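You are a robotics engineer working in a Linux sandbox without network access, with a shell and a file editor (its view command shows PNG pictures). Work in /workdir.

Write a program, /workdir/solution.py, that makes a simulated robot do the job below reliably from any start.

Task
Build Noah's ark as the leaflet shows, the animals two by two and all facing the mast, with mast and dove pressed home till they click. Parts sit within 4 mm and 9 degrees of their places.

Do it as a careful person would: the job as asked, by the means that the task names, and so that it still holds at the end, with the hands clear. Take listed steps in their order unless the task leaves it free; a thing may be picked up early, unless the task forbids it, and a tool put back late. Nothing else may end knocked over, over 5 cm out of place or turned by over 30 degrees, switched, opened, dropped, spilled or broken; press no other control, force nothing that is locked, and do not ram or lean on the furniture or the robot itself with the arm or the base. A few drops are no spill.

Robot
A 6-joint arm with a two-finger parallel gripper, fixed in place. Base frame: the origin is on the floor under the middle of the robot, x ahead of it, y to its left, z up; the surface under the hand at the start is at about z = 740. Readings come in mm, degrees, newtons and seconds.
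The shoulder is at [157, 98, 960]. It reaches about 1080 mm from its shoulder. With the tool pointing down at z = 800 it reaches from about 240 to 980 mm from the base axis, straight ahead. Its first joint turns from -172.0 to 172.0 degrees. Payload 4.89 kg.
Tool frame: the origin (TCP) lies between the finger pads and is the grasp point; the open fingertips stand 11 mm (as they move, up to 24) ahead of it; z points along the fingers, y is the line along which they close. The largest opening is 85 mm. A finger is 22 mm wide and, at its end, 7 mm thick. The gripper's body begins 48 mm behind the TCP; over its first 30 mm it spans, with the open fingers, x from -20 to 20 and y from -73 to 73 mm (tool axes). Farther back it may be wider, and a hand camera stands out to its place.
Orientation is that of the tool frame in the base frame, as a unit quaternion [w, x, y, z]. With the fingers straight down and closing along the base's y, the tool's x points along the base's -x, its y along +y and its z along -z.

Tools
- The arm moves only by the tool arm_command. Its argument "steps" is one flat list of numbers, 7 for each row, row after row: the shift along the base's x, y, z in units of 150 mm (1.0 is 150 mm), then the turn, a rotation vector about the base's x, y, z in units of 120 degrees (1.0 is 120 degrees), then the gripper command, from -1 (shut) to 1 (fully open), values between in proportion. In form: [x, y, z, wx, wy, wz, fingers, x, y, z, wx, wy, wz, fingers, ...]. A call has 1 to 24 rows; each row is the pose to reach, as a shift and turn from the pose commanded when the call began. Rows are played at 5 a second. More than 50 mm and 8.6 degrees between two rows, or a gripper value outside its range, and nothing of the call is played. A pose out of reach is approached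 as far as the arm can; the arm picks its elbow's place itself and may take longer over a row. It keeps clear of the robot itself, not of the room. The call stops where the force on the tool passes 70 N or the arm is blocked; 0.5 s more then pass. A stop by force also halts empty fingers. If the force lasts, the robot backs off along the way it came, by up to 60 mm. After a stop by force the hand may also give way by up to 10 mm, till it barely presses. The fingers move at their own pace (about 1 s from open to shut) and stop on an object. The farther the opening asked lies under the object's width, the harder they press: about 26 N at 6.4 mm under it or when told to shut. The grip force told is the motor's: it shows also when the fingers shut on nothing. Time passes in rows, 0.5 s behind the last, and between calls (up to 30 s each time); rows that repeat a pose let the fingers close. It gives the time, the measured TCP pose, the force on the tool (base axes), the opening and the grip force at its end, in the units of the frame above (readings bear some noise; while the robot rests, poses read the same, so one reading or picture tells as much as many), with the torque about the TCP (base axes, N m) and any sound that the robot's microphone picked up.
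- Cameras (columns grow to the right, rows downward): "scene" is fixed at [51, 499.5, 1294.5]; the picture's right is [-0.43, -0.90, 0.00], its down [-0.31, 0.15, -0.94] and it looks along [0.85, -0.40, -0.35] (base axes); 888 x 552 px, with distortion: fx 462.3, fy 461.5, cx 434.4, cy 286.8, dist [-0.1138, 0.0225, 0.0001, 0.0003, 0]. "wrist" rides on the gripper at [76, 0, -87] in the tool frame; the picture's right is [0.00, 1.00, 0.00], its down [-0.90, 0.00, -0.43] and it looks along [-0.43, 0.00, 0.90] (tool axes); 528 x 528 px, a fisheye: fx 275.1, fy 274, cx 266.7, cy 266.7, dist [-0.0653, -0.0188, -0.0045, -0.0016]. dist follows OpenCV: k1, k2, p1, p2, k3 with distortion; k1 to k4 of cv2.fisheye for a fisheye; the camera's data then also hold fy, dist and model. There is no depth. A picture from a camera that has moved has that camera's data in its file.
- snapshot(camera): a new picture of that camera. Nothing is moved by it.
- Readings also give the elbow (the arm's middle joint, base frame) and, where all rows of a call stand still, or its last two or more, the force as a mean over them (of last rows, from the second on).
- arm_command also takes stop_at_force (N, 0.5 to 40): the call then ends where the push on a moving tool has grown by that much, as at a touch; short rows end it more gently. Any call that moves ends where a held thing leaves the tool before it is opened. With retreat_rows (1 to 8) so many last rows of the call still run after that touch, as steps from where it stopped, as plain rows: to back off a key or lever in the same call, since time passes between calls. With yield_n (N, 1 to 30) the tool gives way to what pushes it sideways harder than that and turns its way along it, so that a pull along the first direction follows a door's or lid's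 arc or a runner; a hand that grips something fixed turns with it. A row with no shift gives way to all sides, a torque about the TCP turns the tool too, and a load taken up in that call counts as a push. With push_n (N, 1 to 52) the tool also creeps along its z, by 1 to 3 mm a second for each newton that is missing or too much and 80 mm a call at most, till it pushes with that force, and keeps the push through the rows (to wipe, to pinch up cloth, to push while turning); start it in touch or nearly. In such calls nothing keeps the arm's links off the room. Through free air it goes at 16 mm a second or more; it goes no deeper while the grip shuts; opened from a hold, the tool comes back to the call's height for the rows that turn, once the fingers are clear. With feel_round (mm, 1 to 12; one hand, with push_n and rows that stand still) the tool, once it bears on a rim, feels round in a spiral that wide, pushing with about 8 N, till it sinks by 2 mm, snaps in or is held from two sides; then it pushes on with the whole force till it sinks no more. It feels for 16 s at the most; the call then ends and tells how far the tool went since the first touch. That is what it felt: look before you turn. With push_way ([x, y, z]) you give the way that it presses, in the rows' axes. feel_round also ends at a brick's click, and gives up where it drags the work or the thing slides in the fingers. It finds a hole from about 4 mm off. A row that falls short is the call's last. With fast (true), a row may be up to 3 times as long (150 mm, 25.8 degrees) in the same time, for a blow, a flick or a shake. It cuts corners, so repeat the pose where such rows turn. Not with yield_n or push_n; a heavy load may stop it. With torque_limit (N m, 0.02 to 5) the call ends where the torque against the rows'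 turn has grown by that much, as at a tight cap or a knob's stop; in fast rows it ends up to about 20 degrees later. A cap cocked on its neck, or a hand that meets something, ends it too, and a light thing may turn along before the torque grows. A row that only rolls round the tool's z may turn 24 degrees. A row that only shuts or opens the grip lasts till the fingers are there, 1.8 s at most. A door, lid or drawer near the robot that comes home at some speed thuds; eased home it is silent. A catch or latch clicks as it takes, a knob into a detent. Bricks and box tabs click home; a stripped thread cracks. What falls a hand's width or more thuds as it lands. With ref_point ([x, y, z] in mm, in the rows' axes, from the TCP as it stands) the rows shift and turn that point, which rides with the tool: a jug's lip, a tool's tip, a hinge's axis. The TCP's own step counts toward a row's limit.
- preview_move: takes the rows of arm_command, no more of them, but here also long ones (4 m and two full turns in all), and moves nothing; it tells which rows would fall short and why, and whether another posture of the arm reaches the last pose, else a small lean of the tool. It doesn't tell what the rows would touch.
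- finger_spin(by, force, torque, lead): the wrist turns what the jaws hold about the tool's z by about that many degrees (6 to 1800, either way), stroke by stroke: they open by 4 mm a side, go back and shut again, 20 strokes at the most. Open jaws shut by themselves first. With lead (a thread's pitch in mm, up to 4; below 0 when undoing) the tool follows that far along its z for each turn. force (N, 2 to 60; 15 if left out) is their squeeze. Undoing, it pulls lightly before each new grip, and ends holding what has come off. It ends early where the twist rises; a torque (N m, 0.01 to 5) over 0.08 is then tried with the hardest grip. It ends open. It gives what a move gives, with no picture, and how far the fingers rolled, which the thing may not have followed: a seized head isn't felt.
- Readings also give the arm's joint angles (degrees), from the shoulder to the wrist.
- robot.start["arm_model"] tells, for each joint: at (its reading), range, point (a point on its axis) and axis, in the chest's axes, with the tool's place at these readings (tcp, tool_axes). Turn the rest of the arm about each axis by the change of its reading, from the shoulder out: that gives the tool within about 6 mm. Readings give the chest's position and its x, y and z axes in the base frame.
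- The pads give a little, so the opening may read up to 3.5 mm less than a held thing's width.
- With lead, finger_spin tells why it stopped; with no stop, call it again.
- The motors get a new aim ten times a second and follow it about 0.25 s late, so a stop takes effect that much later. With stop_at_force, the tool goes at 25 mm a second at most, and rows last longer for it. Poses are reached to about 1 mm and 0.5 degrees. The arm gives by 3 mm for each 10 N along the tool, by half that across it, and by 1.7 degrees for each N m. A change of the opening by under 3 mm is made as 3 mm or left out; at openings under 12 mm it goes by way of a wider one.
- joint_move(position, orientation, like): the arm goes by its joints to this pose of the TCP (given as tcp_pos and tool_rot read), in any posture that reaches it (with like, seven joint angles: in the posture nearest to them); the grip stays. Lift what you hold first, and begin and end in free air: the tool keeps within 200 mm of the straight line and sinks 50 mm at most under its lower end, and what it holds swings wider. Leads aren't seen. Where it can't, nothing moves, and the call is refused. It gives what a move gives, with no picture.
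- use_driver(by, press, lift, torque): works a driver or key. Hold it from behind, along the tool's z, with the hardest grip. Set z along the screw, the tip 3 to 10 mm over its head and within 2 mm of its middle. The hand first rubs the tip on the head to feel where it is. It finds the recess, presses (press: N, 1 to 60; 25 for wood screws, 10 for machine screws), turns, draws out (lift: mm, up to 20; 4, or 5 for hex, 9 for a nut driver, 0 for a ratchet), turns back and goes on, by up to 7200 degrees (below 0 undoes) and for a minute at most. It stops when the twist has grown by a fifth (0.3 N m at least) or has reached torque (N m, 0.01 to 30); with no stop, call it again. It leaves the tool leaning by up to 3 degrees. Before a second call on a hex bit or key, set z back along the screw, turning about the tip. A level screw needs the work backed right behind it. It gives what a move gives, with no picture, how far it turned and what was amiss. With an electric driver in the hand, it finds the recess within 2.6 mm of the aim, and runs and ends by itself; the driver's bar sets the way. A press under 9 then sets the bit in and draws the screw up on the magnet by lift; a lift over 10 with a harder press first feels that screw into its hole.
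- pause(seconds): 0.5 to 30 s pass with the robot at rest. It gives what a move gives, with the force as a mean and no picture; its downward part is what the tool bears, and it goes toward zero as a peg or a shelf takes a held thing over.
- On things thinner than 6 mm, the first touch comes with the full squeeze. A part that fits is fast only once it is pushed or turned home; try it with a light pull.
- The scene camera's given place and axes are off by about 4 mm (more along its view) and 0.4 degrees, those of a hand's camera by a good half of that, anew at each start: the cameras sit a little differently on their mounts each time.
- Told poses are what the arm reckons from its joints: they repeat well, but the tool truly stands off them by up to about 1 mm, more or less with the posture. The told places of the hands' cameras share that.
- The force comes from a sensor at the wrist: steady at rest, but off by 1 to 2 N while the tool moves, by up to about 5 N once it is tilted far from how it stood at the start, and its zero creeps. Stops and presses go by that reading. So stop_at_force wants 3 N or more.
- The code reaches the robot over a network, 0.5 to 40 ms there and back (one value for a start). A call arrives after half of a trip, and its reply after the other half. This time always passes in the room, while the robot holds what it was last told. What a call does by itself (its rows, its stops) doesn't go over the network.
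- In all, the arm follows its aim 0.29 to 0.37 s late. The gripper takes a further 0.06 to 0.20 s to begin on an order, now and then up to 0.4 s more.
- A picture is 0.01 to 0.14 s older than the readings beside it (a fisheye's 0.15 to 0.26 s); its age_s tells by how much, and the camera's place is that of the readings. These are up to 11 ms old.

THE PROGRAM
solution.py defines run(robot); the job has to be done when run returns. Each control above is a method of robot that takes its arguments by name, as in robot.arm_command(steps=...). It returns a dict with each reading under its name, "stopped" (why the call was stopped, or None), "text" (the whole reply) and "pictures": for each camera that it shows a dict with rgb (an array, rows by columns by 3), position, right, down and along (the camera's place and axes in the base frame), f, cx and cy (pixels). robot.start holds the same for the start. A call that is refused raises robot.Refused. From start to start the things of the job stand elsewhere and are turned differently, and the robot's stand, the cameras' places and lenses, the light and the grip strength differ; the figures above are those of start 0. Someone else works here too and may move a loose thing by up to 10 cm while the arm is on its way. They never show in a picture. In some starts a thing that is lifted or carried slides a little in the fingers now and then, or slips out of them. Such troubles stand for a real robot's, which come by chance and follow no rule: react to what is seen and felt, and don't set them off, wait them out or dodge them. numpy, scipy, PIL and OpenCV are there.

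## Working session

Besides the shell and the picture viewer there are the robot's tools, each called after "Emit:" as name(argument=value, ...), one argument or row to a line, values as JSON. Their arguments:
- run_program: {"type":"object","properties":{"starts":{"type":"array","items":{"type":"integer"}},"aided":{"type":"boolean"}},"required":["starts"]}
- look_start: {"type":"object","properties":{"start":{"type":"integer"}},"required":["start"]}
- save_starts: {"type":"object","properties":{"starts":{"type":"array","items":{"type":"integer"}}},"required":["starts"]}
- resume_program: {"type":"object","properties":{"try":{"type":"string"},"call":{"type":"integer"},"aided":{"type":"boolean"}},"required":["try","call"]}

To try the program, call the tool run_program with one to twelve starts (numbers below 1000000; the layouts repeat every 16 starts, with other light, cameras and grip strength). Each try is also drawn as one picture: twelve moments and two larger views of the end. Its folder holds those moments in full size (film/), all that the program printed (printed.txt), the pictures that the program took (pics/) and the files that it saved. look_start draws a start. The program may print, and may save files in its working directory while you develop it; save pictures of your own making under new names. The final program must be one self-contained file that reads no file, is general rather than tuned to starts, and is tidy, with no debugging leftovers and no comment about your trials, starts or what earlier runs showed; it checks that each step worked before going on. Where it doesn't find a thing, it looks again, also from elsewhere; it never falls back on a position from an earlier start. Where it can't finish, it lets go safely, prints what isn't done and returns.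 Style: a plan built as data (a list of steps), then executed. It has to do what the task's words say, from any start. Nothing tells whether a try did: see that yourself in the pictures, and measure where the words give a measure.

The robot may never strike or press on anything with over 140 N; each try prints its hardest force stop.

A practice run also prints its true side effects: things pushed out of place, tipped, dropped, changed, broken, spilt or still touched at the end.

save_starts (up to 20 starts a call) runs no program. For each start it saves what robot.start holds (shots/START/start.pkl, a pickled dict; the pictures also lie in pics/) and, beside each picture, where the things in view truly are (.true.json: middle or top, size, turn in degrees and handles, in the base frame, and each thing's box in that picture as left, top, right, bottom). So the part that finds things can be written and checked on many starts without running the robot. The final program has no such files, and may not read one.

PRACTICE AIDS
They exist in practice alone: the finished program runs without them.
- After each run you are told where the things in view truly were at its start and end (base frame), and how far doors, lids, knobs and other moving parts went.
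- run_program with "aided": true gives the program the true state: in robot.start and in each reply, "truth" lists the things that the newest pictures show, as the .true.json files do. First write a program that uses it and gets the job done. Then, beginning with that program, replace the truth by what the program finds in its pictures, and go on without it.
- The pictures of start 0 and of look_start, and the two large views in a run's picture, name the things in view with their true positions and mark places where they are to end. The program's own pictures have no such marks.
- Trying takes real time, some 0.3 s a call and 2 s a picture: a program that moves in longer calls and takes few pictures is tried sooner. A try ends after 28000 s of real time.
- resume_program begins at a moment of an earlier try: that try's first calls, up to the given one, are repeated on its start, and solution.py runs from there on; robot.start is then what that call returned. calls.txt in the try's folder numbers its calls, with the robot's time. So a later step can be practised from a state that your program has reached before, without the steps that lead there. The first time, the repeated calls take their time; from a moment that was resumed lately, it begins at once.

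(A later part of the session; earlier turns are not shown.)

Emit:
run_program(
  starts=[16,17,18,19],
  aided=true,
)

```text
start 16: the program ran to its end; ended at 1654 s after 868 calls; force stops 0; side effects: none; picture: runs/012_start16/film.png
truly, at the start (base frame, mm): ark hull middle [752.0, 91.0, 763.0], turned -89.0 degrees; cabin gable middle [595.0, 451.0, 782.0], turned -79.0 degrees; cabin wall middle [649.0, 462.0, 764.0], turned -79.0 degrees; cabin gable middle [703.0, 472.0, 782.0], turned -79.0 degrees; cabin wall middle [757.0, 483.0, 764.0], turned -79.0 degrees; cabin roof middle [556.0, -389.0, 766.0], turned 134.0 degrees; wooden sheep middle [584.0, -84.0, 760.0], turned 16.0 degrees; wooden giraffe middle [540.0, 286.0, 782.0], turned 58.0 degrees; wooden lion middle [646.0, 302.0, 764.0], turned 85.0 degrees; wooden elephant middle [521.0, 104.0, 764.0], turned 125.0 degrees; wooden lion middle [576.0, 206.0, 764.0], turned 149.0 degrees; wooden elephant middle [587.0, -192.0, 764.0], turned 160.0 degrees; wooden sheep middle [580.0, 145.0, 760.0], turned 157.0 degrees; wooden giraffe middle [572.0, -258.0, 782.0], turned 119.0 degrees; blue peg doll middle [498.0, -81.0, 767.0], turned 165.0 degrees; purple peg doll middle [670.0, -170.0, 767.0], turned 169.0 degrees
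truly, at the end (base frame, mm): ark hull middle [751.0, 91.0, 763.0], turned -89.0 degrees; cabin gable middle [751.0, 128.0, 813.0], turned -179.0 degrees; cabin wall middle [777.0, 92.0, 805.0], turned -89.0 degrees; cabin gable middle [752.0, 56.0, 813.0], turned 1.0 degrees; cabin wall middle [725.0, 91.0, 805.0], turned 91.0 degrees; cabin roof middle [751.0, 92.0, 843.0], turned -89.0 degrees; wooden sheep middle [722.0, 231.0, 796.0], turned -89.0 degrees; wooden giraffe middle [726.0, 0.0, 818.0], turned -89.0 degrees; wooden lion middle [781.0, -49.0, 800.0], turned -89.0 degrees; wooden elephant middle [776.0, 179.0, 800.0], turned -89.0 degrees; wooden lion middle [727.0, -50.0, 800.0], turned -89.0 degrees; wooden elephant middle [723.0, 178.0, 800.0], turned -89.0 degrees; wooden sheep middle [775.0, 232.0, 796.0], turned -89.0 degrees; wooden giraffe middle [780.0, 2.0, 818.0], turned -89.0 degrees; blue peg doll middle [726.0, 277.0, 803.0], turned -87.0 degrees; purple peg doll middle [768.0, 278.0, 803.0], turned -89.0 degrees
Not in place: rainbow

start 17: the program ran to its end; ended at 1847 s after 1041 calls; force stops 0; side effects: none; picture: runs/012_start17/film.png
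truly, at the start (base frame, mm): ark hull middle [767.0, 189.0, 763.0], turned -41.0 degrees; cabin gable middle [421.0, 387.0, 782.0], turned -42.0 degrees; cabin wall middle [458.0, 428.0, 764.0], turned -42.0 degrees; cabin gable middle [495.0, 468.0, 782.0], turned -42.0 degrees; cabin wall middle [532.0, 509.0, 764.0], turned -42.0 degrees; cabin roof middle [1090.0, -67.0, 766.0], turned -55.0 degrees; wooden sheep middle [562.0, 152.0, 760.0], turned 94.0 degrees; wooden giraffe middle [708.0, 422.0, 782.0], turned 172.0 degrees; wooden lion middle [681.0, 79.0, 764.0], turned 20.0 degrees; wooden elephant middle [619.0, 15.0, 764.0], turned -28.0 degrees; wooden lion middle [789.0, -66.0, 764.0], turned -106.0 degrees; wooden elephant middle [497.0, 280.0, 764.0], turned -84.0 degrees; wooden sheep middle [616.0, 84.0, 760.0], turned -123.0 degrees; wooden giraffe middle [536.0, 82.0, 782.0], turned 104.0 degrees; blue peg doll middle [721.0, -85.0, 767.0], turned -43.0 degrees; purple peg doll middle [841.0, -129.0, 767.0], turned 12.0 degrees
truly, at the end (base frame, mm): ark hull middle [767.0, 189.0, 763.0], turned -41.0 degrees; cabin gable middle [739.0, 212.0, 813.0], turned 49.0 degrees; cabin wall middle [750.0, 169.0, 805.0], turned 139.0 degrees; cabin gable middle [794.0, 165.0, 813.0], turned 50.0 degrees; cabin wall middle [784.0, 209.0, 805.0], turned -41.0 degrees; cabin roof middle [1090.0, -67.0, 766.0], turned -55.0 degrees; wooden sheep middle [578.0, 263.0, 747.0], turned -111.0 degrees; wooden giraffe middle [708.0, 422.0, 782.0], turned 172.0 degrees; wooden lion middle [857.0, 77.0, 800.0], turned -40.0 degrees; wooden elephant middle [718.0, 267.0, 800.0], turned -40.0 degrees; wooden lion middle [892.0, 117.0, 800.0], turned -40.0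 degrees; wooden elephant middle [683.0, 225.0, 800.0], turned -41.0 degrees; wooden sheep middle [678.0, 300.0, 796.0], turned -41.0 degrees; wooden giraffe middle [739.0, 14.0, 747.0], turned -2.0 degrees; blue peg doll middle [611.0, 295.0, 803.0], turned -40.0 degrees; purple peg doll middle [604.0, 209.0, 750.0], turned -46.0 degrees
Not in place: roof, giraffe, giraffe, sheep, purple doll

start 18: the program ran to its end; ended at 1524 s after 701 calls; force stops 0; side effects: none; picture: runs/012_start18/film.png
truly, at the start (base frame, mm): ark hull middle [654.0, 338.0, 763.0], turned -43.0 degrees; cabin gable middle [272.0, 429.0, 782.0], turned -30.0 degrees; cabin wall middle [300.0, 477.0, 764.0], turned -30.0 degrees; cabin gable middle [327.0, 525.0, 782.0], turned -30.0 degrees; cabin wall middle [354.0, 573.0, 764.0], turned -30.0 degrees; cabin roof middle [887.0, 108.0, 766.0], turned 77.0 degrees; wooden sheep middle [420.0, 232.0, 760.0], turned -30.0 degrees; wooden giraffe middle [509.0, 593.0, 782.0], turned 116.0 degrees; wooden lion middle [371.0, 299.0, 764.0], turned -179.0 degrees; wooden elephant middle [373.0, 363.0, 764.0], turned 47.0 degrees; wooden lion middle [454.0, 370.0, 764.0], turned -104.0 degrees; wooden elephant middle [461.0, 275.0, 764.0], turned -137.0 degrees; wooden sheep middle [589.0, 40.0, 760.0], turned -133.0 degrees; wooden giraffe middle [534.0, 155.0, 782.0], turned -115.0 degrees; blue peg doll middle [659.0, 145.0, 767.0], turned -115.0 degrees; purple peg doll middle [643.0, 58.0, 767.0], turned -175.0 degrees
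truly, at the end (base frame, mm): ark hull middle [654.0, 338.0, 763.0], turned -43.0 degrees; cabin wall middle [671.0, 357.0, 805.0], turned -44.0 degrees; cabin gable middle [627.0, 363.0, 813.0], turned 47.0 degrees; cabin wall middle [635.0, 319.0, 805.0], turned -44.0 degrees; cabin roof middle [645.0, 329.0, 849.0], turned -44.0 degrees; wooden sheep middle [533.0, 415.0, 796.0], turned -43.0 degrees; wooden giraffe middle [738.0, 296.0, 818.0], turned -43.0 degrees; wooden lion middle [774.0, 261.0, 800.0], turned -43.0 degrees; wooden elephant middle [571.0, 378.0, 800.0], turned -43.0 degrees; wooden lion middle [738.0, 222.0, 800.0], turned -43.0 degrees; wooden elephant middle [608.0, 418.0, 800.0], turned -43.0 degrees; wooden sheep middle [570.0, 453.0, 796.0], turned -43.0 degrees; wooden giraffe middle [701.0, 256.0, 818.0], turned -43.0 degrees; blue peg doll middle [503.0, 450.0, 803.0], turned -41.0 degrees; purple peg doll middle [531.0, 482.0, 803.0], turned -44.0 degrees; lookout ring middle [790.0, 210.0, 866.0], turned -92.0 degrees
Not in place: roof

start 19: the program ran to its end; ended at 1929 s after 969 calls; force stops 0; side effects: none; picture: runs/012_start19/film.png
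truly, at the start (base frame, mm): ark hull middle [656.0, 327.0, 763.0], turned -47.0 degrees; cabin gable middle [262.0, 431.0, 782.0], turned -45.0 degrees; cabin wall middle [300.0, 470.0, 764.0], turned -45.0 degrees; cabin gable middle [339.0, 509.0, 782.0], turned -45.0 degrees; cabin wall middle [378.0, 548.0, 764.0], turned -45.0 degrees; cabin roof middle [847.0, 48.0, 766.0], turned -35.0 degrees; wooden sheep middle [278.0, 599.0, 760.0], turned 12.0 degrees; wooden giraffe middle [468.0, 672.0, 782.0], turned -118.0 degrees; wooden lion middle [581.0, 217.0, 764.0], turned 145.0 degrees; wooden elephant middle [648.0, 37.0, 764.0], turned -147.0 degrees; wooden lion middle [390.0, 398.0, 764.0], turned -47.0 degrees; wooden elephant middle [312.0, 339.0, 764.0], turned 54.0 degrees; wooden sheep middle [473.0, 285.0, 760.0], turned -169.0 degrees; wooden giraffe middle [444.0, 212.0, 782.0], turned -67.0 degrees; blue peg doll middle [539.0, 278.0, 767.0], turned 54.0 degrees; purple peg doll middle [618.0, -27.0, 767.0], turned -12.0 degrees
truly, at the end (base frame, mm): ark hull middle [645.0, 334.0, 763.0], turned -47.0 degrees; cabin gable middle [620.0, 361.0, 813.0], turned -137.0 degrees; cabin wall middle [663.0, 353.0, 805.0], turned -47.0 degrees; cabin gable middle [669.0, 309.0, 813.0], turned 43.0 degrees; cabin wall middle [626.0, 317.0, 805.0], turned -46.0 degrees; cabin roof middle [687.0, 310.0, 838.0], turned 165.0 degrees; wooden sheep middle [530.0, 418.0, 796.0], turned -47.0 degrees; wooden giraffe middle [686.0, 248.0, 818.0], turned -46.0 degrees; wooden lion middle [762.0, 250.0, 800.0], turned -46.0 degrees; wooden elephant middle [566.0, 379.0, 800.0], turned -46.0 degrees; wooden lion middle [722.0, 214.0, 800.0], turned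 -47.0 degrees; wooden elephant middle [606.0, 416.0, 800.0], turned -46.0 degrees; wooden sheep middle [569.0, 454.0, 796.0], turned -46.0 degrees; wooden giraffe middle [660.0, 119.0, 782.0], turned 90.0 degrees; blue peg doll middle [502.0, 456.0, 803.0], turned -46.0 degrees; purple peg doll middle [564.0, 269.0, 751.0], turned 13.0 degrees
Not in place: gable, wall, roof, giraffe, purple doll, rainbow
```

```bash
cd /workdir && ls && ls runs | tail -20 && cat dev/ev.sh && sh dev/ev.sh 012 | cut -c1-200 | head -150
```

```text
dev
pics
runs
shots
solution.py
src
start0
v
008_start2
008_start3
009_start10
009_start11
009_start12
009_start13
009_start14
009_start15
009_start4
009_start5
009_start6
009_start7
009_start8
009_start9
010_start6
011_start6
012_start16
012_start17
012_start18
012_start19
# events of runs: sh dev/ev.sh 009
for d in /workdir/runs/$1*; do echo "== $(basename $d)"; grep -nE "!!|LOST|STOP|heard" $d/log.txt | sed 's/; the commanded.*one//' | cut -c1-130 | tr '\n' '|' | sed 's/   heard //g'; echo; done
== 012_start16
33:LOST gable [710.19, 162.72, 841.07]|34:!! gable: it is not in the fingers|59:#27 LOST lion [646.63, 302.02, 763.79]|91:LOST wall [725.56, 90.2, 883.09]|92:!! wall: it is not in the fingers|98:LOST 
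== 012_start17
33:LOST gable [701.47, 219.25, 841.14]|34:!! gable: it is not in the fingers|54:LOST gable [740.59, 154.0, 900.92]|55:!! gable: it is not in the fingers|56:#26 #27 LOST elephant [497.13, 279.64, 764.1
== 012_start18
76:LOST roof [654.18, 338.36, 882.11]|77:!! roof: it is not in the fingers|81:LOST roof [651.73, 336.26, 841.86]|82:!! roof: it is not where it was seen|86:LOST roof [651.48, 336.28, 841.91]|87:!! roo
== 012_start19
33:LOST gable [575.98, 333.48, 841.17]|34:!! gable: it is not in the fingers|35:#17 #18 LOST elephant [648.4, 37.03, 764.11]|83:LOST roof [655.36, 326.99, 912.12]|84:!! roof: it is not in the fingers|
```

```bash
cd /workdir && wc -l src/*.py && cat src/00_head.py src/10_geom.py src/20_parts.py
```

```text
   25 src/00_head.py
  237 src/10_geom.py
  168 src/20_parts.py
  234 src/30_vision.py
  283 src/35_scene.py
  144 src/40_arm.py
  237 src/50_plan.py
  464 src/60_build.py
 1792 total
"""Builds the toy ark of the leaflet.

Every part has a small 3D model. The wrist camera is calibrated on the hull, the parts are found by colour and
outline, and their poses are fitted to the edges in the pictures: on the table, in the fingers and on the deck.
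PLAN lists the leaflet's steps; Builder carries them out and checks each one. Units: mm, degrees, newtons.
"""
from collections import Counter
from contextlib import suppress
from dataclasses import dataclass
from functools import cached_property, lru_cache
from itertools import islice, product

import cv2
import numpy as np
from scipy.spatial import ConvexHull
from scipy.spatial.transform import Rotation

TABLE_Z = 740.0
DECK = 46.0


def log(*items):
    print(*(np.round(np.float64(i), 2).tolist() if isinstance(i, (np.ndarray, float, np.floating)) else i for i in items))


# ---------------------------------------------------------------- poses and cameras

def shift(x=0.0, y=0.0, z=0.0):
    pose = np.eye(4)
    pose[:3, 3] = x, y, z
    return pose


def turn(x=0.0, y=0.0, z=0.0):
    """The pose turned by a rotation vector."""
    pose = np.eye(4)
    pose[:3, :3] = cv2.Rodrigues(np.radians([x, y, z]))[0]
    return pose


def nudge(six):
    return shift(*six[:3]) @ turn(*six[3:])


def inverse(pose):
    out = np.eye(4)
    out[:3, :3] = pose[:3, :3].T
    out[:3, 3] = -pose[:3, 3] @ pose[:3, :3]
    return out


def apply(pose, points):
    return np.asarray(points, float) @ pose[:3, :3].T + pose[:3, 3]


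def unit(vectors):
    return vectors / (np.linalg.norm(vectors, axis=-1, keepdims=True) + 1e-12)


def yaw_of(pose):
    return float(np.degrees(np.arctan2(pose[1, 0], pose[0, 0])))


def tilt_of(pose):
    return float(np.degrees(np.arccos(np.clip(pose[2, 2], -1, 1))))


def turn_between(a, b):
    return Rotation.from_matrix(b[:3, :3] @ a[:3, :3].T).as_rotvec(degrees=True)


def apart(a, b):
    """Distance and angle between two poses."""
    return float(np.linalg.norm(a[:3, 3] - b[:3, 3])), float(np.linalg.norm(turn_between(a, b)))


def wrap(angle):
    return (angle + 180.0) % 360.0 - 180.0


class Lens:
    """Projection between a camera's own axes and its pixels."""

    def __init__(self, picture):
        self.focal = np.array([picture["f"], picture.get("fy", picture["f"])], float)
        self.centre = np.array([picture["cx"], picture["cy"]], float)
        self.dist = np.array(picture.get("dist", np.zeros(5)), float)
        self.fisheye = picture.get("model") == "fisheye"

    def project(self, points):
        flat, depth, k = points[..., :2], points[..., 2], self.dist
        radius = np.linalg.norm(flat, axis=-1) + 1e-9
        angle = np.arctan2(radius, depth)
        if self.fisheye:
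            s = angle ** 2
            reach = angle * (1 + s * (k[0] + s * (k[1] + s * (k[2] + s * k[3]))))
        else:
            s = np.tan(angle) ** 2
            reach = np.tan(angle) * (1 + s * (k[0] + s * (k[1] + s * k[4])))
        reach = np.where(angle > 1.2, 3.0, reach)
        return flat * (reach / radius)[..., None] * self.focal + self.centre


# ---------------------------------------------------------------- shapes

def oval(x, y, half_width, half_height=None, count=24):
    angles = np.arange(count) * 2 * np.pi / count
    return np.c_[x + half_width * np.cos(angles), y + (half_height or half_width) * np.sin(angles)]


def stroke(start, end, radius):
    return cv2.convexHull(np.float32(np.r_[oval(*start, radius), oval(*end, radius)]))[:, 0]


def rectangle(x, y, width, height):
    return np.array([[-1, -1], [1, -1], [1, 1], [-1, 1]]) * [width / 2, height / 2] + [x, y]


def mirrored(half):
    return list(half) + [(-x, z) for x, z in reversed(half) if x]


def merged(*outlines):
    """The outline round overlapping outlines; a hole in it is joined to it by a slit."""
    scale, origin = 16, np.array([30, 5])
    image = np.zeros((100 * scale, 60 * scale), np.uint8)
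    for outline in outlines:
        cv2.fillPoly(image, [np.int32(((outline + origin) * scale).round())], 1)
    contours = sorted(cv2.findContours(image, cv2.RETR_LIST, cv2.CHAIN_APPROX_NONE)[0], key=cv2.contourArea)
    *holes, outer = (cv2.approxPolyDP(c, 0.2 * scale, True)[:, 0] / scale - origin for c in contours)
    for hole in holes[-1:]:
        gaps = np.linalg.norm(outer[:, None] - hole, axis=2)
        i, j = np.unravel_index(gaps.argmin(), gaps.shape)
        outer = np.r_[outer[:i + 1], hole[j:], hole[:j + 1], outer[i:]]
    return outer


def lifted(outline, axis, level):
    return np.insert(np.array(outline, float), axis, level, axis=1)


def area_vector(face):
    return np.cross(face, np.roll(face, -1, 0)).sum(0) / 2


def prism(outline, axis, low, high):
    """The faces of an outline drawn out along an axis, each wound counter-clockwise from outside."""
    bottom, top = lifted(outline, axis, low), lifted(outline, axis, high)
    if area_vector(top)[axis] < 0:
        bottom, top = bottom[::-1], top[::-1]
    sides = [np.array([bottom[i - 1], bottom[i], top[i], top[i - 1]]) for i in range(len(top))]
    return [top, bottom[::-1]] + sides


def slab(outline, thickness):
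    return prism(outline, 1, -thickness / 2, thickness / 2)


def lathe(profile, count=20):
    """The faces of a (radius, height) profile, listed from below, turned about an upright axis."""
    rings = [lifted(oval(0, 0, radius, count=count), 2, z) for radius, z in profile]
    sides = [np.array([a[i - 1], a[i], b[i], b[i - 1]]) for a, b in zip(rings, rings[1:]) for i in range(count)]
    return [rings[-1], rings[0][::-1]] + sides


def mark(outline, axis, level, facing=1):
    """An outline painted on, or cut into, a face."""
    loop = lifted(outline, axis, level)
    return loop if area_vector(loop)[axis] * facing > 0 else loop[::-1]


def side_marks(outlines, thickness):
    return [mark(outline, 1, side * thickness / 2, side) for outline in outlines for side in (-1, 1)]


def triangulate(face):
    normal, left, triangles = area_vector(face), list(face), []
    while len(left) > 3:
        for i in range(len(left)):
            ear = np.array([left[i - 2], left[i - 1], left[i]])
            inward = np.cross(normal, np.roll(ear, -1, 0) - ear)
            inside = (((np.array(left)[:, None] - ear) * inward).sum(2) > 1e-6).all(1)
            if area_vector(ear) @ normal > 0 and not inside.any():
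                break
        triangles.append(ear)
        del left[i - 1]
    return triangles + [np.array(left)]


def subdivided(loop, longest=20.0):
    return np.concatenate([np.linspace(a, b, int(np.linalg.norm(b - a) / longest) + 1, endpoint=False)
                           for a, b in zip(loop, np.roll(loop, -1, 0))])


class Shape:
    """A solid as triangles, with the edges that a picture may show and points that cover its skin."""

    def __init__(self, faces, marks=(), spacing=3.0, edges_above=-np.inf):
        self.faces, self.marks = faces, list(marks)
        self.triangles = np.array([t for face in faces for t in triangulate(face)])
        corners = np.concatenate(faces)
        self.low, self.high = corners.min(0), corners.max(0)
        self.middle = (self.low + self.high) / 2
        self.radius = float(np.linalg.norm(corners - self.middle, axis=1).max())
        self.corners = np.unique(corners.round(3), axis=0)
        self.skin = self._cover(spacing)
        self._find_edges(spacing * 0.6, edges_above)
        rims = [subdivided(face) for face in faces]
        self.rims, self.rim_starts = np.concatenate(rims), np.cumsum([0] + [len(rim) for rim in rims])
        self.normals = np.array([area_vector(face) for face in faces])

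    def _cover(self, spacing):
        points = []
        for a, b, c in self.triangles:
            steps = int(max(map(np.linalg.norm, (b - a, c - a, c - b))) / spacing * 1.5) + 1
            u, v = np.nonzero(np.add.outer(np.arange(steps + 1), np.arange(steps + 1)) <= steps)
            points.append(a + (np.outer(u, b - a) + np.outer(v, c - a)) / steps)
        points = np.concatenate([self.corners] + points)
        return points[np.unique((points / spacing).round(), axis=0, return_index=True)[1]]

    def _find_edges(self, spacing, lowest):
        edges = {}
        for face in self.faces + self.marks:
            normal = unit(area_vector(face))
            for a, b in zip(face, np.roll(face, -1, 0)):
                edges.setdefault(frozenset((tuple(a.round(3)), tuple(b.round(3)))), [a, b]).append(normal)
        rows = []
        for a, b, *normals in edges.values():
            if len(normals) > 2 or min(a[2], b[2]) < lowest:
                continue
            count = int(np.linalg.norm(b - a) / spacing + 0.6)
            for i in range(count):
                rows.append([a + (b - a) * (i + 0.5) / count, unit(b - a), normals[0], normals[-1],
                             np.full(3, len(normals))])
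        self.edge_at, self.edge_way, self.edge_left, self.edge_right, uses = np.array(rows).transpose(1, 0, 2)
        self.edge_marked = uses[:, 0] == 1
        self.edge_sharp = (self.edge_left * self.edge_right).sum(1) < 0.65

    def edges_from(self, eye):
        """Edge points that face an eye: places, directions with the solid on their left, and which are outline."""
        sight = unit(eye - self.edge_at)
        left, right = (sight * self.edge_left).sum(1), (sight * self.edge_right).sum(1)
        outline = left * right < 0
        keep = outline | ((np.minimum(left, right) > 0.25) & (self.edge_sharp | self.edge_marked))
        way = self.edge_way * np.where(left > 0, 1, -1)[:, None]
        return self.edge_at[keep], way[keep], outline[keep]

    def hides(self, eye, points, slack=0.6):
        """Which points lie behind the solid as seen from an eye, all in the shape's own axes."""
        lengths = np.linalg.norm(points - eye, axis=1)
        rays = (points - eye) / lengths[:, None]
        hidden = np.linalg.norm(np.cross(rays, self.middle - eye), axis=1) < self.radius
        if hidden.any():
            a, b, c = (self.triangles - eye).transpose(1, 0, 2)
            sides = np.array([np.cross(a, b), np.cross(b, c), np.cross(c, a)])
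            volume = (sides[0] * c).sum(1)
            parts = rays[hidden] @ sides[:, volume < 0].transpose(0, 2, 1)
            nearer = volume[volume < 0] > parts.sum(0) * (lengths[hidden, None] - slack)
            hidden[hidden] = ((parts < 0).all(0) & nearer).any(1)
        return hidden


# ---------------------------------------------------------------- the kit
# A part's origin is the middle of its foot; x is the way it faces and z is up. The hull's x points to the mast.

DECK_RIM = mirrored([(232, 0), (215.4, 39.7), (192.1, 62.1), (165, 72)])
DECK_OUTLINE = DECK_RIM + [(x, -y) for x, y in reversed(DECK_RIM) if y]
STOWED = {"rack": (("gable", -110), ("wall", -55), ("gable", 0), ("wall", 55), ("rainbow", 110)),
          "stand": (("mast", 0),)}
STOWED_AT = 5.0


def hull_shape():
    holes = ([rectangle(x, 0, 7.8, 77.5) for x in (-36, 36)]
             + [rectangle(x, y, 38.2, 16.3) for x in (-141, -88, 88, 141) for y in (-27, 27)]
             + [oval(-187, y, 11.5) for y in (-21, 21)] + [oval(187, 0, 6.7, count=12)]
             + [rectangle(x, 60, 23.2, 10) for x in (-45.5, 45.5)])
    keel = prism(np.array(DECK_OUTLINE) * [0.86, 0.7], 2, 0, 37)
    return Shape(prism(DECK_OUTLINE, 2, 37, DECK) + keel, [mark(h, 2, DECK) for h in holes], 5, edges_above=45)


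def rack_shape():
    widths = {"gable": 80, "wall": 104, "rainbow": 116}
    slots = [mark(rectangle(0, y, widths[name], 10 if name == "rainbow" else 8), 2, 22) for name, y in STOWED["rack"]]
    return Shape(prism(rectangle(0, 0, 135, 260), 2, 0, 22), slots, 6)


def stand_shape():
    return Shape(prism(rectangle(0, 0, 60, 60), 2, 0, 22), [mark(oval(0, 0, 7.2, count=12), 2, 22)], 4)


def board_shape():
    """The room that a leaflet's easel may take up behind the middle of its near edge."""
    return Shape(prism([(0, 0), (5, 2), (70, 170), (65, 270), (135, 270), (200, 0)], 0, -210, 210), spacing=9)


def animal(outlines, paint):
    return Shape(slab(merged(rectangle(0, 5, 36, 10), *outlines), 14), side_marks(paint, 14))


def lion_shape():
    return animal([oval(10.5, 36, 11.5), oval(-3.5, 26.5, 15, 8), stroke((-16.3, 30), (-19.5, 42), 2),
                   rectangle(6, 17, 6, 18), rectangle(-12.8, 17, 6, 18)], [oval(12, 35.3, 6.6, count=14)])


def elephant_shape():
    return animal([oval(10.5, 39, 9.2), oval(-5.2, 33, 15.8, 13.8), stroke((18, 38), (19.3, 19), 3),
                   rectangle(4.1, 17, 8.4, 20), rectangle(-12.6, 17, 8.8, 20)], [])


def sheep_shape():
    wool = [oval(x, 33.4, 5.3) for x in (5.2, -3, -11.4)]
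    return animal([oval(15.7, 35.2, 5.8, 4.8), oval(-2.8, 26.8, 15.8, 9.8), *wool,
                   rectangle(5.9, 15, 5, 14), rectangle(-10.9, 15, 5, 14)], [oval(16, 35, 5.1, 4.2, 12)])


def giraffe_shape():
    spots = [oval(x, z, 2.2, count=8) for x, z in
             ((10.8, 65), (9.6, 57), (8.2, 49), (4, 38), (-4, 42), (-3, 35), (-11, 39))]
    return animal([oval(-3, 38.2, 14.6, 8.2), stroke((7.4, 39.5), (11.9, 72.5), 3.8), oval(15.2, 74.5, 7.8, 4.6),
                   stroke((10.5, 78), (9.9, 82.7), 1.3), rectangle(6.9, 22, 5.3, 28),
                   rectangle(-12.4, 22, 5.5, 28)], spots)


def dove_shape():
    bird = merged(oval(0, 21, 11.8, 7), oval(10, 27, 4.6), np.array([(13.5, 29), (18.3, 26.4), (13.5, 25.2)]),
                  np.array([(-6.6, 24), (-9.2, 41.2), (-1.1, 40), (5.5, 25)]),
                  np.array([(-6, 24.3), (-15.9, 28.7), (-17.8, 23.2), (-8, 17.6)]))
    return Shape(slab(bird, 12) + lathe([(9.5, 0), (9.5, 16)]))


def doll_shape():
    head = [(9.5 * np.cos(a), 44.5 + 9.5 * np.sin(a)) for a in np.radians([-50, -25, 0, 22, 44, 64, 82])]
    return Shape(lathe([(10.25, 0), (10.25, 29.5), *head]))


def gable_shape():
    half = [(38, 0), (38, 43.5), (31.6, 48.6), (29.6, 44.5), (29.6, 29), (22.4, 29), (22.4, 49), (19.8, 58), (0, 73.8)]
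    door = np.r_[oval(0, 33.5, 9)[:13], [(-9, 9.5), (9, 9.5)]]
    return Shape(slab(mirrored(half), 6), side_marks([door, oval(0, 55.7, 4.5, count=12)], 6))


def wall_shape():
    half = [(50, 39), (50, 0), (41.6, 0), (39.6, 6), (39.6, 20), (32.4, 20), (32.4, 6), (30.4, 0)]
    return Shape(slab(mirrored(half), 6), side_marks([oval(x, 21.5, 4.5, count=12) for x in (-18, 0, 18)], 6))


def roof_shape():
    return Shape(prism(mirrored([(5, 53), (5, 35), (44, 4), (44, 0), (0, 33)]), 0, -54, 54))


def rainbow_shape():
    outer, inner = (np.r_[[(r, 0)], oval(0, 68, r, count=40)[:21], [(-r, 0)]] for r in (56, 35))
    return Shape(slab(np.r_[outer, inner[::-1]], 8))


def mast_shape():
    return Shape(lathe([(6, 0), (6, 82), (4, 82), (4, 123), (2.5, 126)]))


def ring_shape():
    return Shape(lathe([(7, 0), (15, 3.5), (15, 16)]), [mark(oval(0, 0, 4.8, count=14), 2, 16)], edges_above=3)


SHAPES = {"hull": hull_shape, "rack": rack_shape, "stand": stand_shape, "board": board_shape, "lion": lion_shape,
          "elephant": elephant_shape, "sheep": sheep_shape, "giraffe": giraffe_shape, "dove": dove_shape,
          "blue doll": doll_shape, "purple doll": doll_shape, "gable": gable_shape, "wall": wall_shape,
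          "roof": roof_shape, "rainbow": rainbow_shape, "mast": mast_shape, "ring": ring_shape}
ROUND = ("blue doll", "purple doll", "mast", "ring")
REVERSIBLE = ("gable", "wall", "roof")


@lru_cache(None)
def shape_of(name):
    return SHAPES[name]()


def unrolled(name, pose):
    """A pose with a round part that is lying down rolled until its y is level."""
    lying = name in ROUND and abs(pose[2, 2]) < 0.9
    return pose @ turn(z=np.degrees(np.arctan2(pose[2, 1], pose[2, 0]))) if lying else pose


@lru_cache(None)
def rests_of(name):
    """The ways in which a part can rest with its middle over the origin: upright, then the steadiest others."""
    shape = shape_of(name)
    centre, planes = shape.skin.mean(0), ConvexHull(shape.corners).equations
    heights = -(planes[:, :3] @ centre + planes[:, 3])
    downs = [np.array([0, 0, -1.0])]
    for height, down in sorted(zip(heights, planes[:, :3]), key=lambda pair: pair[0]):
        steady = (planes[:, :3] @ down * height <= heights + 1e-6).all()
        alike = [abs(down[2] - old[2]) if name in ROUND else np.linalg.norm(down - old) for old in downs]
        if steady and min(alike) > 0.35:
            downs.append(down)
    poses = []
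    for down in downs[:7]:
        pose = np.eye(4)
        pose[:3, :3] = Rotation.align_vectors([0, 0, -1], down)[0].as_matrix()
        pose = shift(*-apply(pose, shape.middle)[:2], -apply(pose, shape.corners)[:, 2].min()) @ pose
        poses.append(unrolled(name, pose))
    return poses


def fingertip(gap):
    """How far the fingertips stand ahead of the TCP at an opening."""
    return np.sqrt(57.5 ** 2 - (gap / 2 - 5.7) ** 2) - 33


def hand_boxes(gap):
    """Boxes round the gripper in the tool's axes, as lowest and highest corners; the pads come first."""
    y, tip = gap / 2, fingertip(gap)
    finger = [((-11, y, tip - 38), (11, y + 8, tip)),
              ((-9, y + 8, tip - 38), (9, y + 14, tip - 3)),
              ((-19.5, y + 0.5, tip - 75), (19.5, y + 16, tip - 37.5)),
              ((-14, y + 15, tip - 62), (14, y + 32, tip - 42)),
              ((-14, y + 15, tip - 80), (14, y / 2 + 52, tip - 56))]
    fingers = [box for (a, b, c), (d, e, f) in finger for box in (((a, b, c), (d, e, f)), ((a, -e, c), (d, -b, f)))]
    half = 65 + gap / 10
    return np.array(fingers + [((-20, -half, -100), (20, half, -52)), ((-52, -40, -280), (39, 40, -76)),
                               ((40, -20, -125), (102, 20, -72))])


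@lru_cache(None)
def hand_shape(gap):
    boxes = hand_boxes(gap)[:-1]
    return Shape([face for low, high in boxes
                  for face in prism(rectangle(*(low + high)[:2] / 2, *(high - low)[:2]), 2, low[2], high[2])], spacing=30)
```

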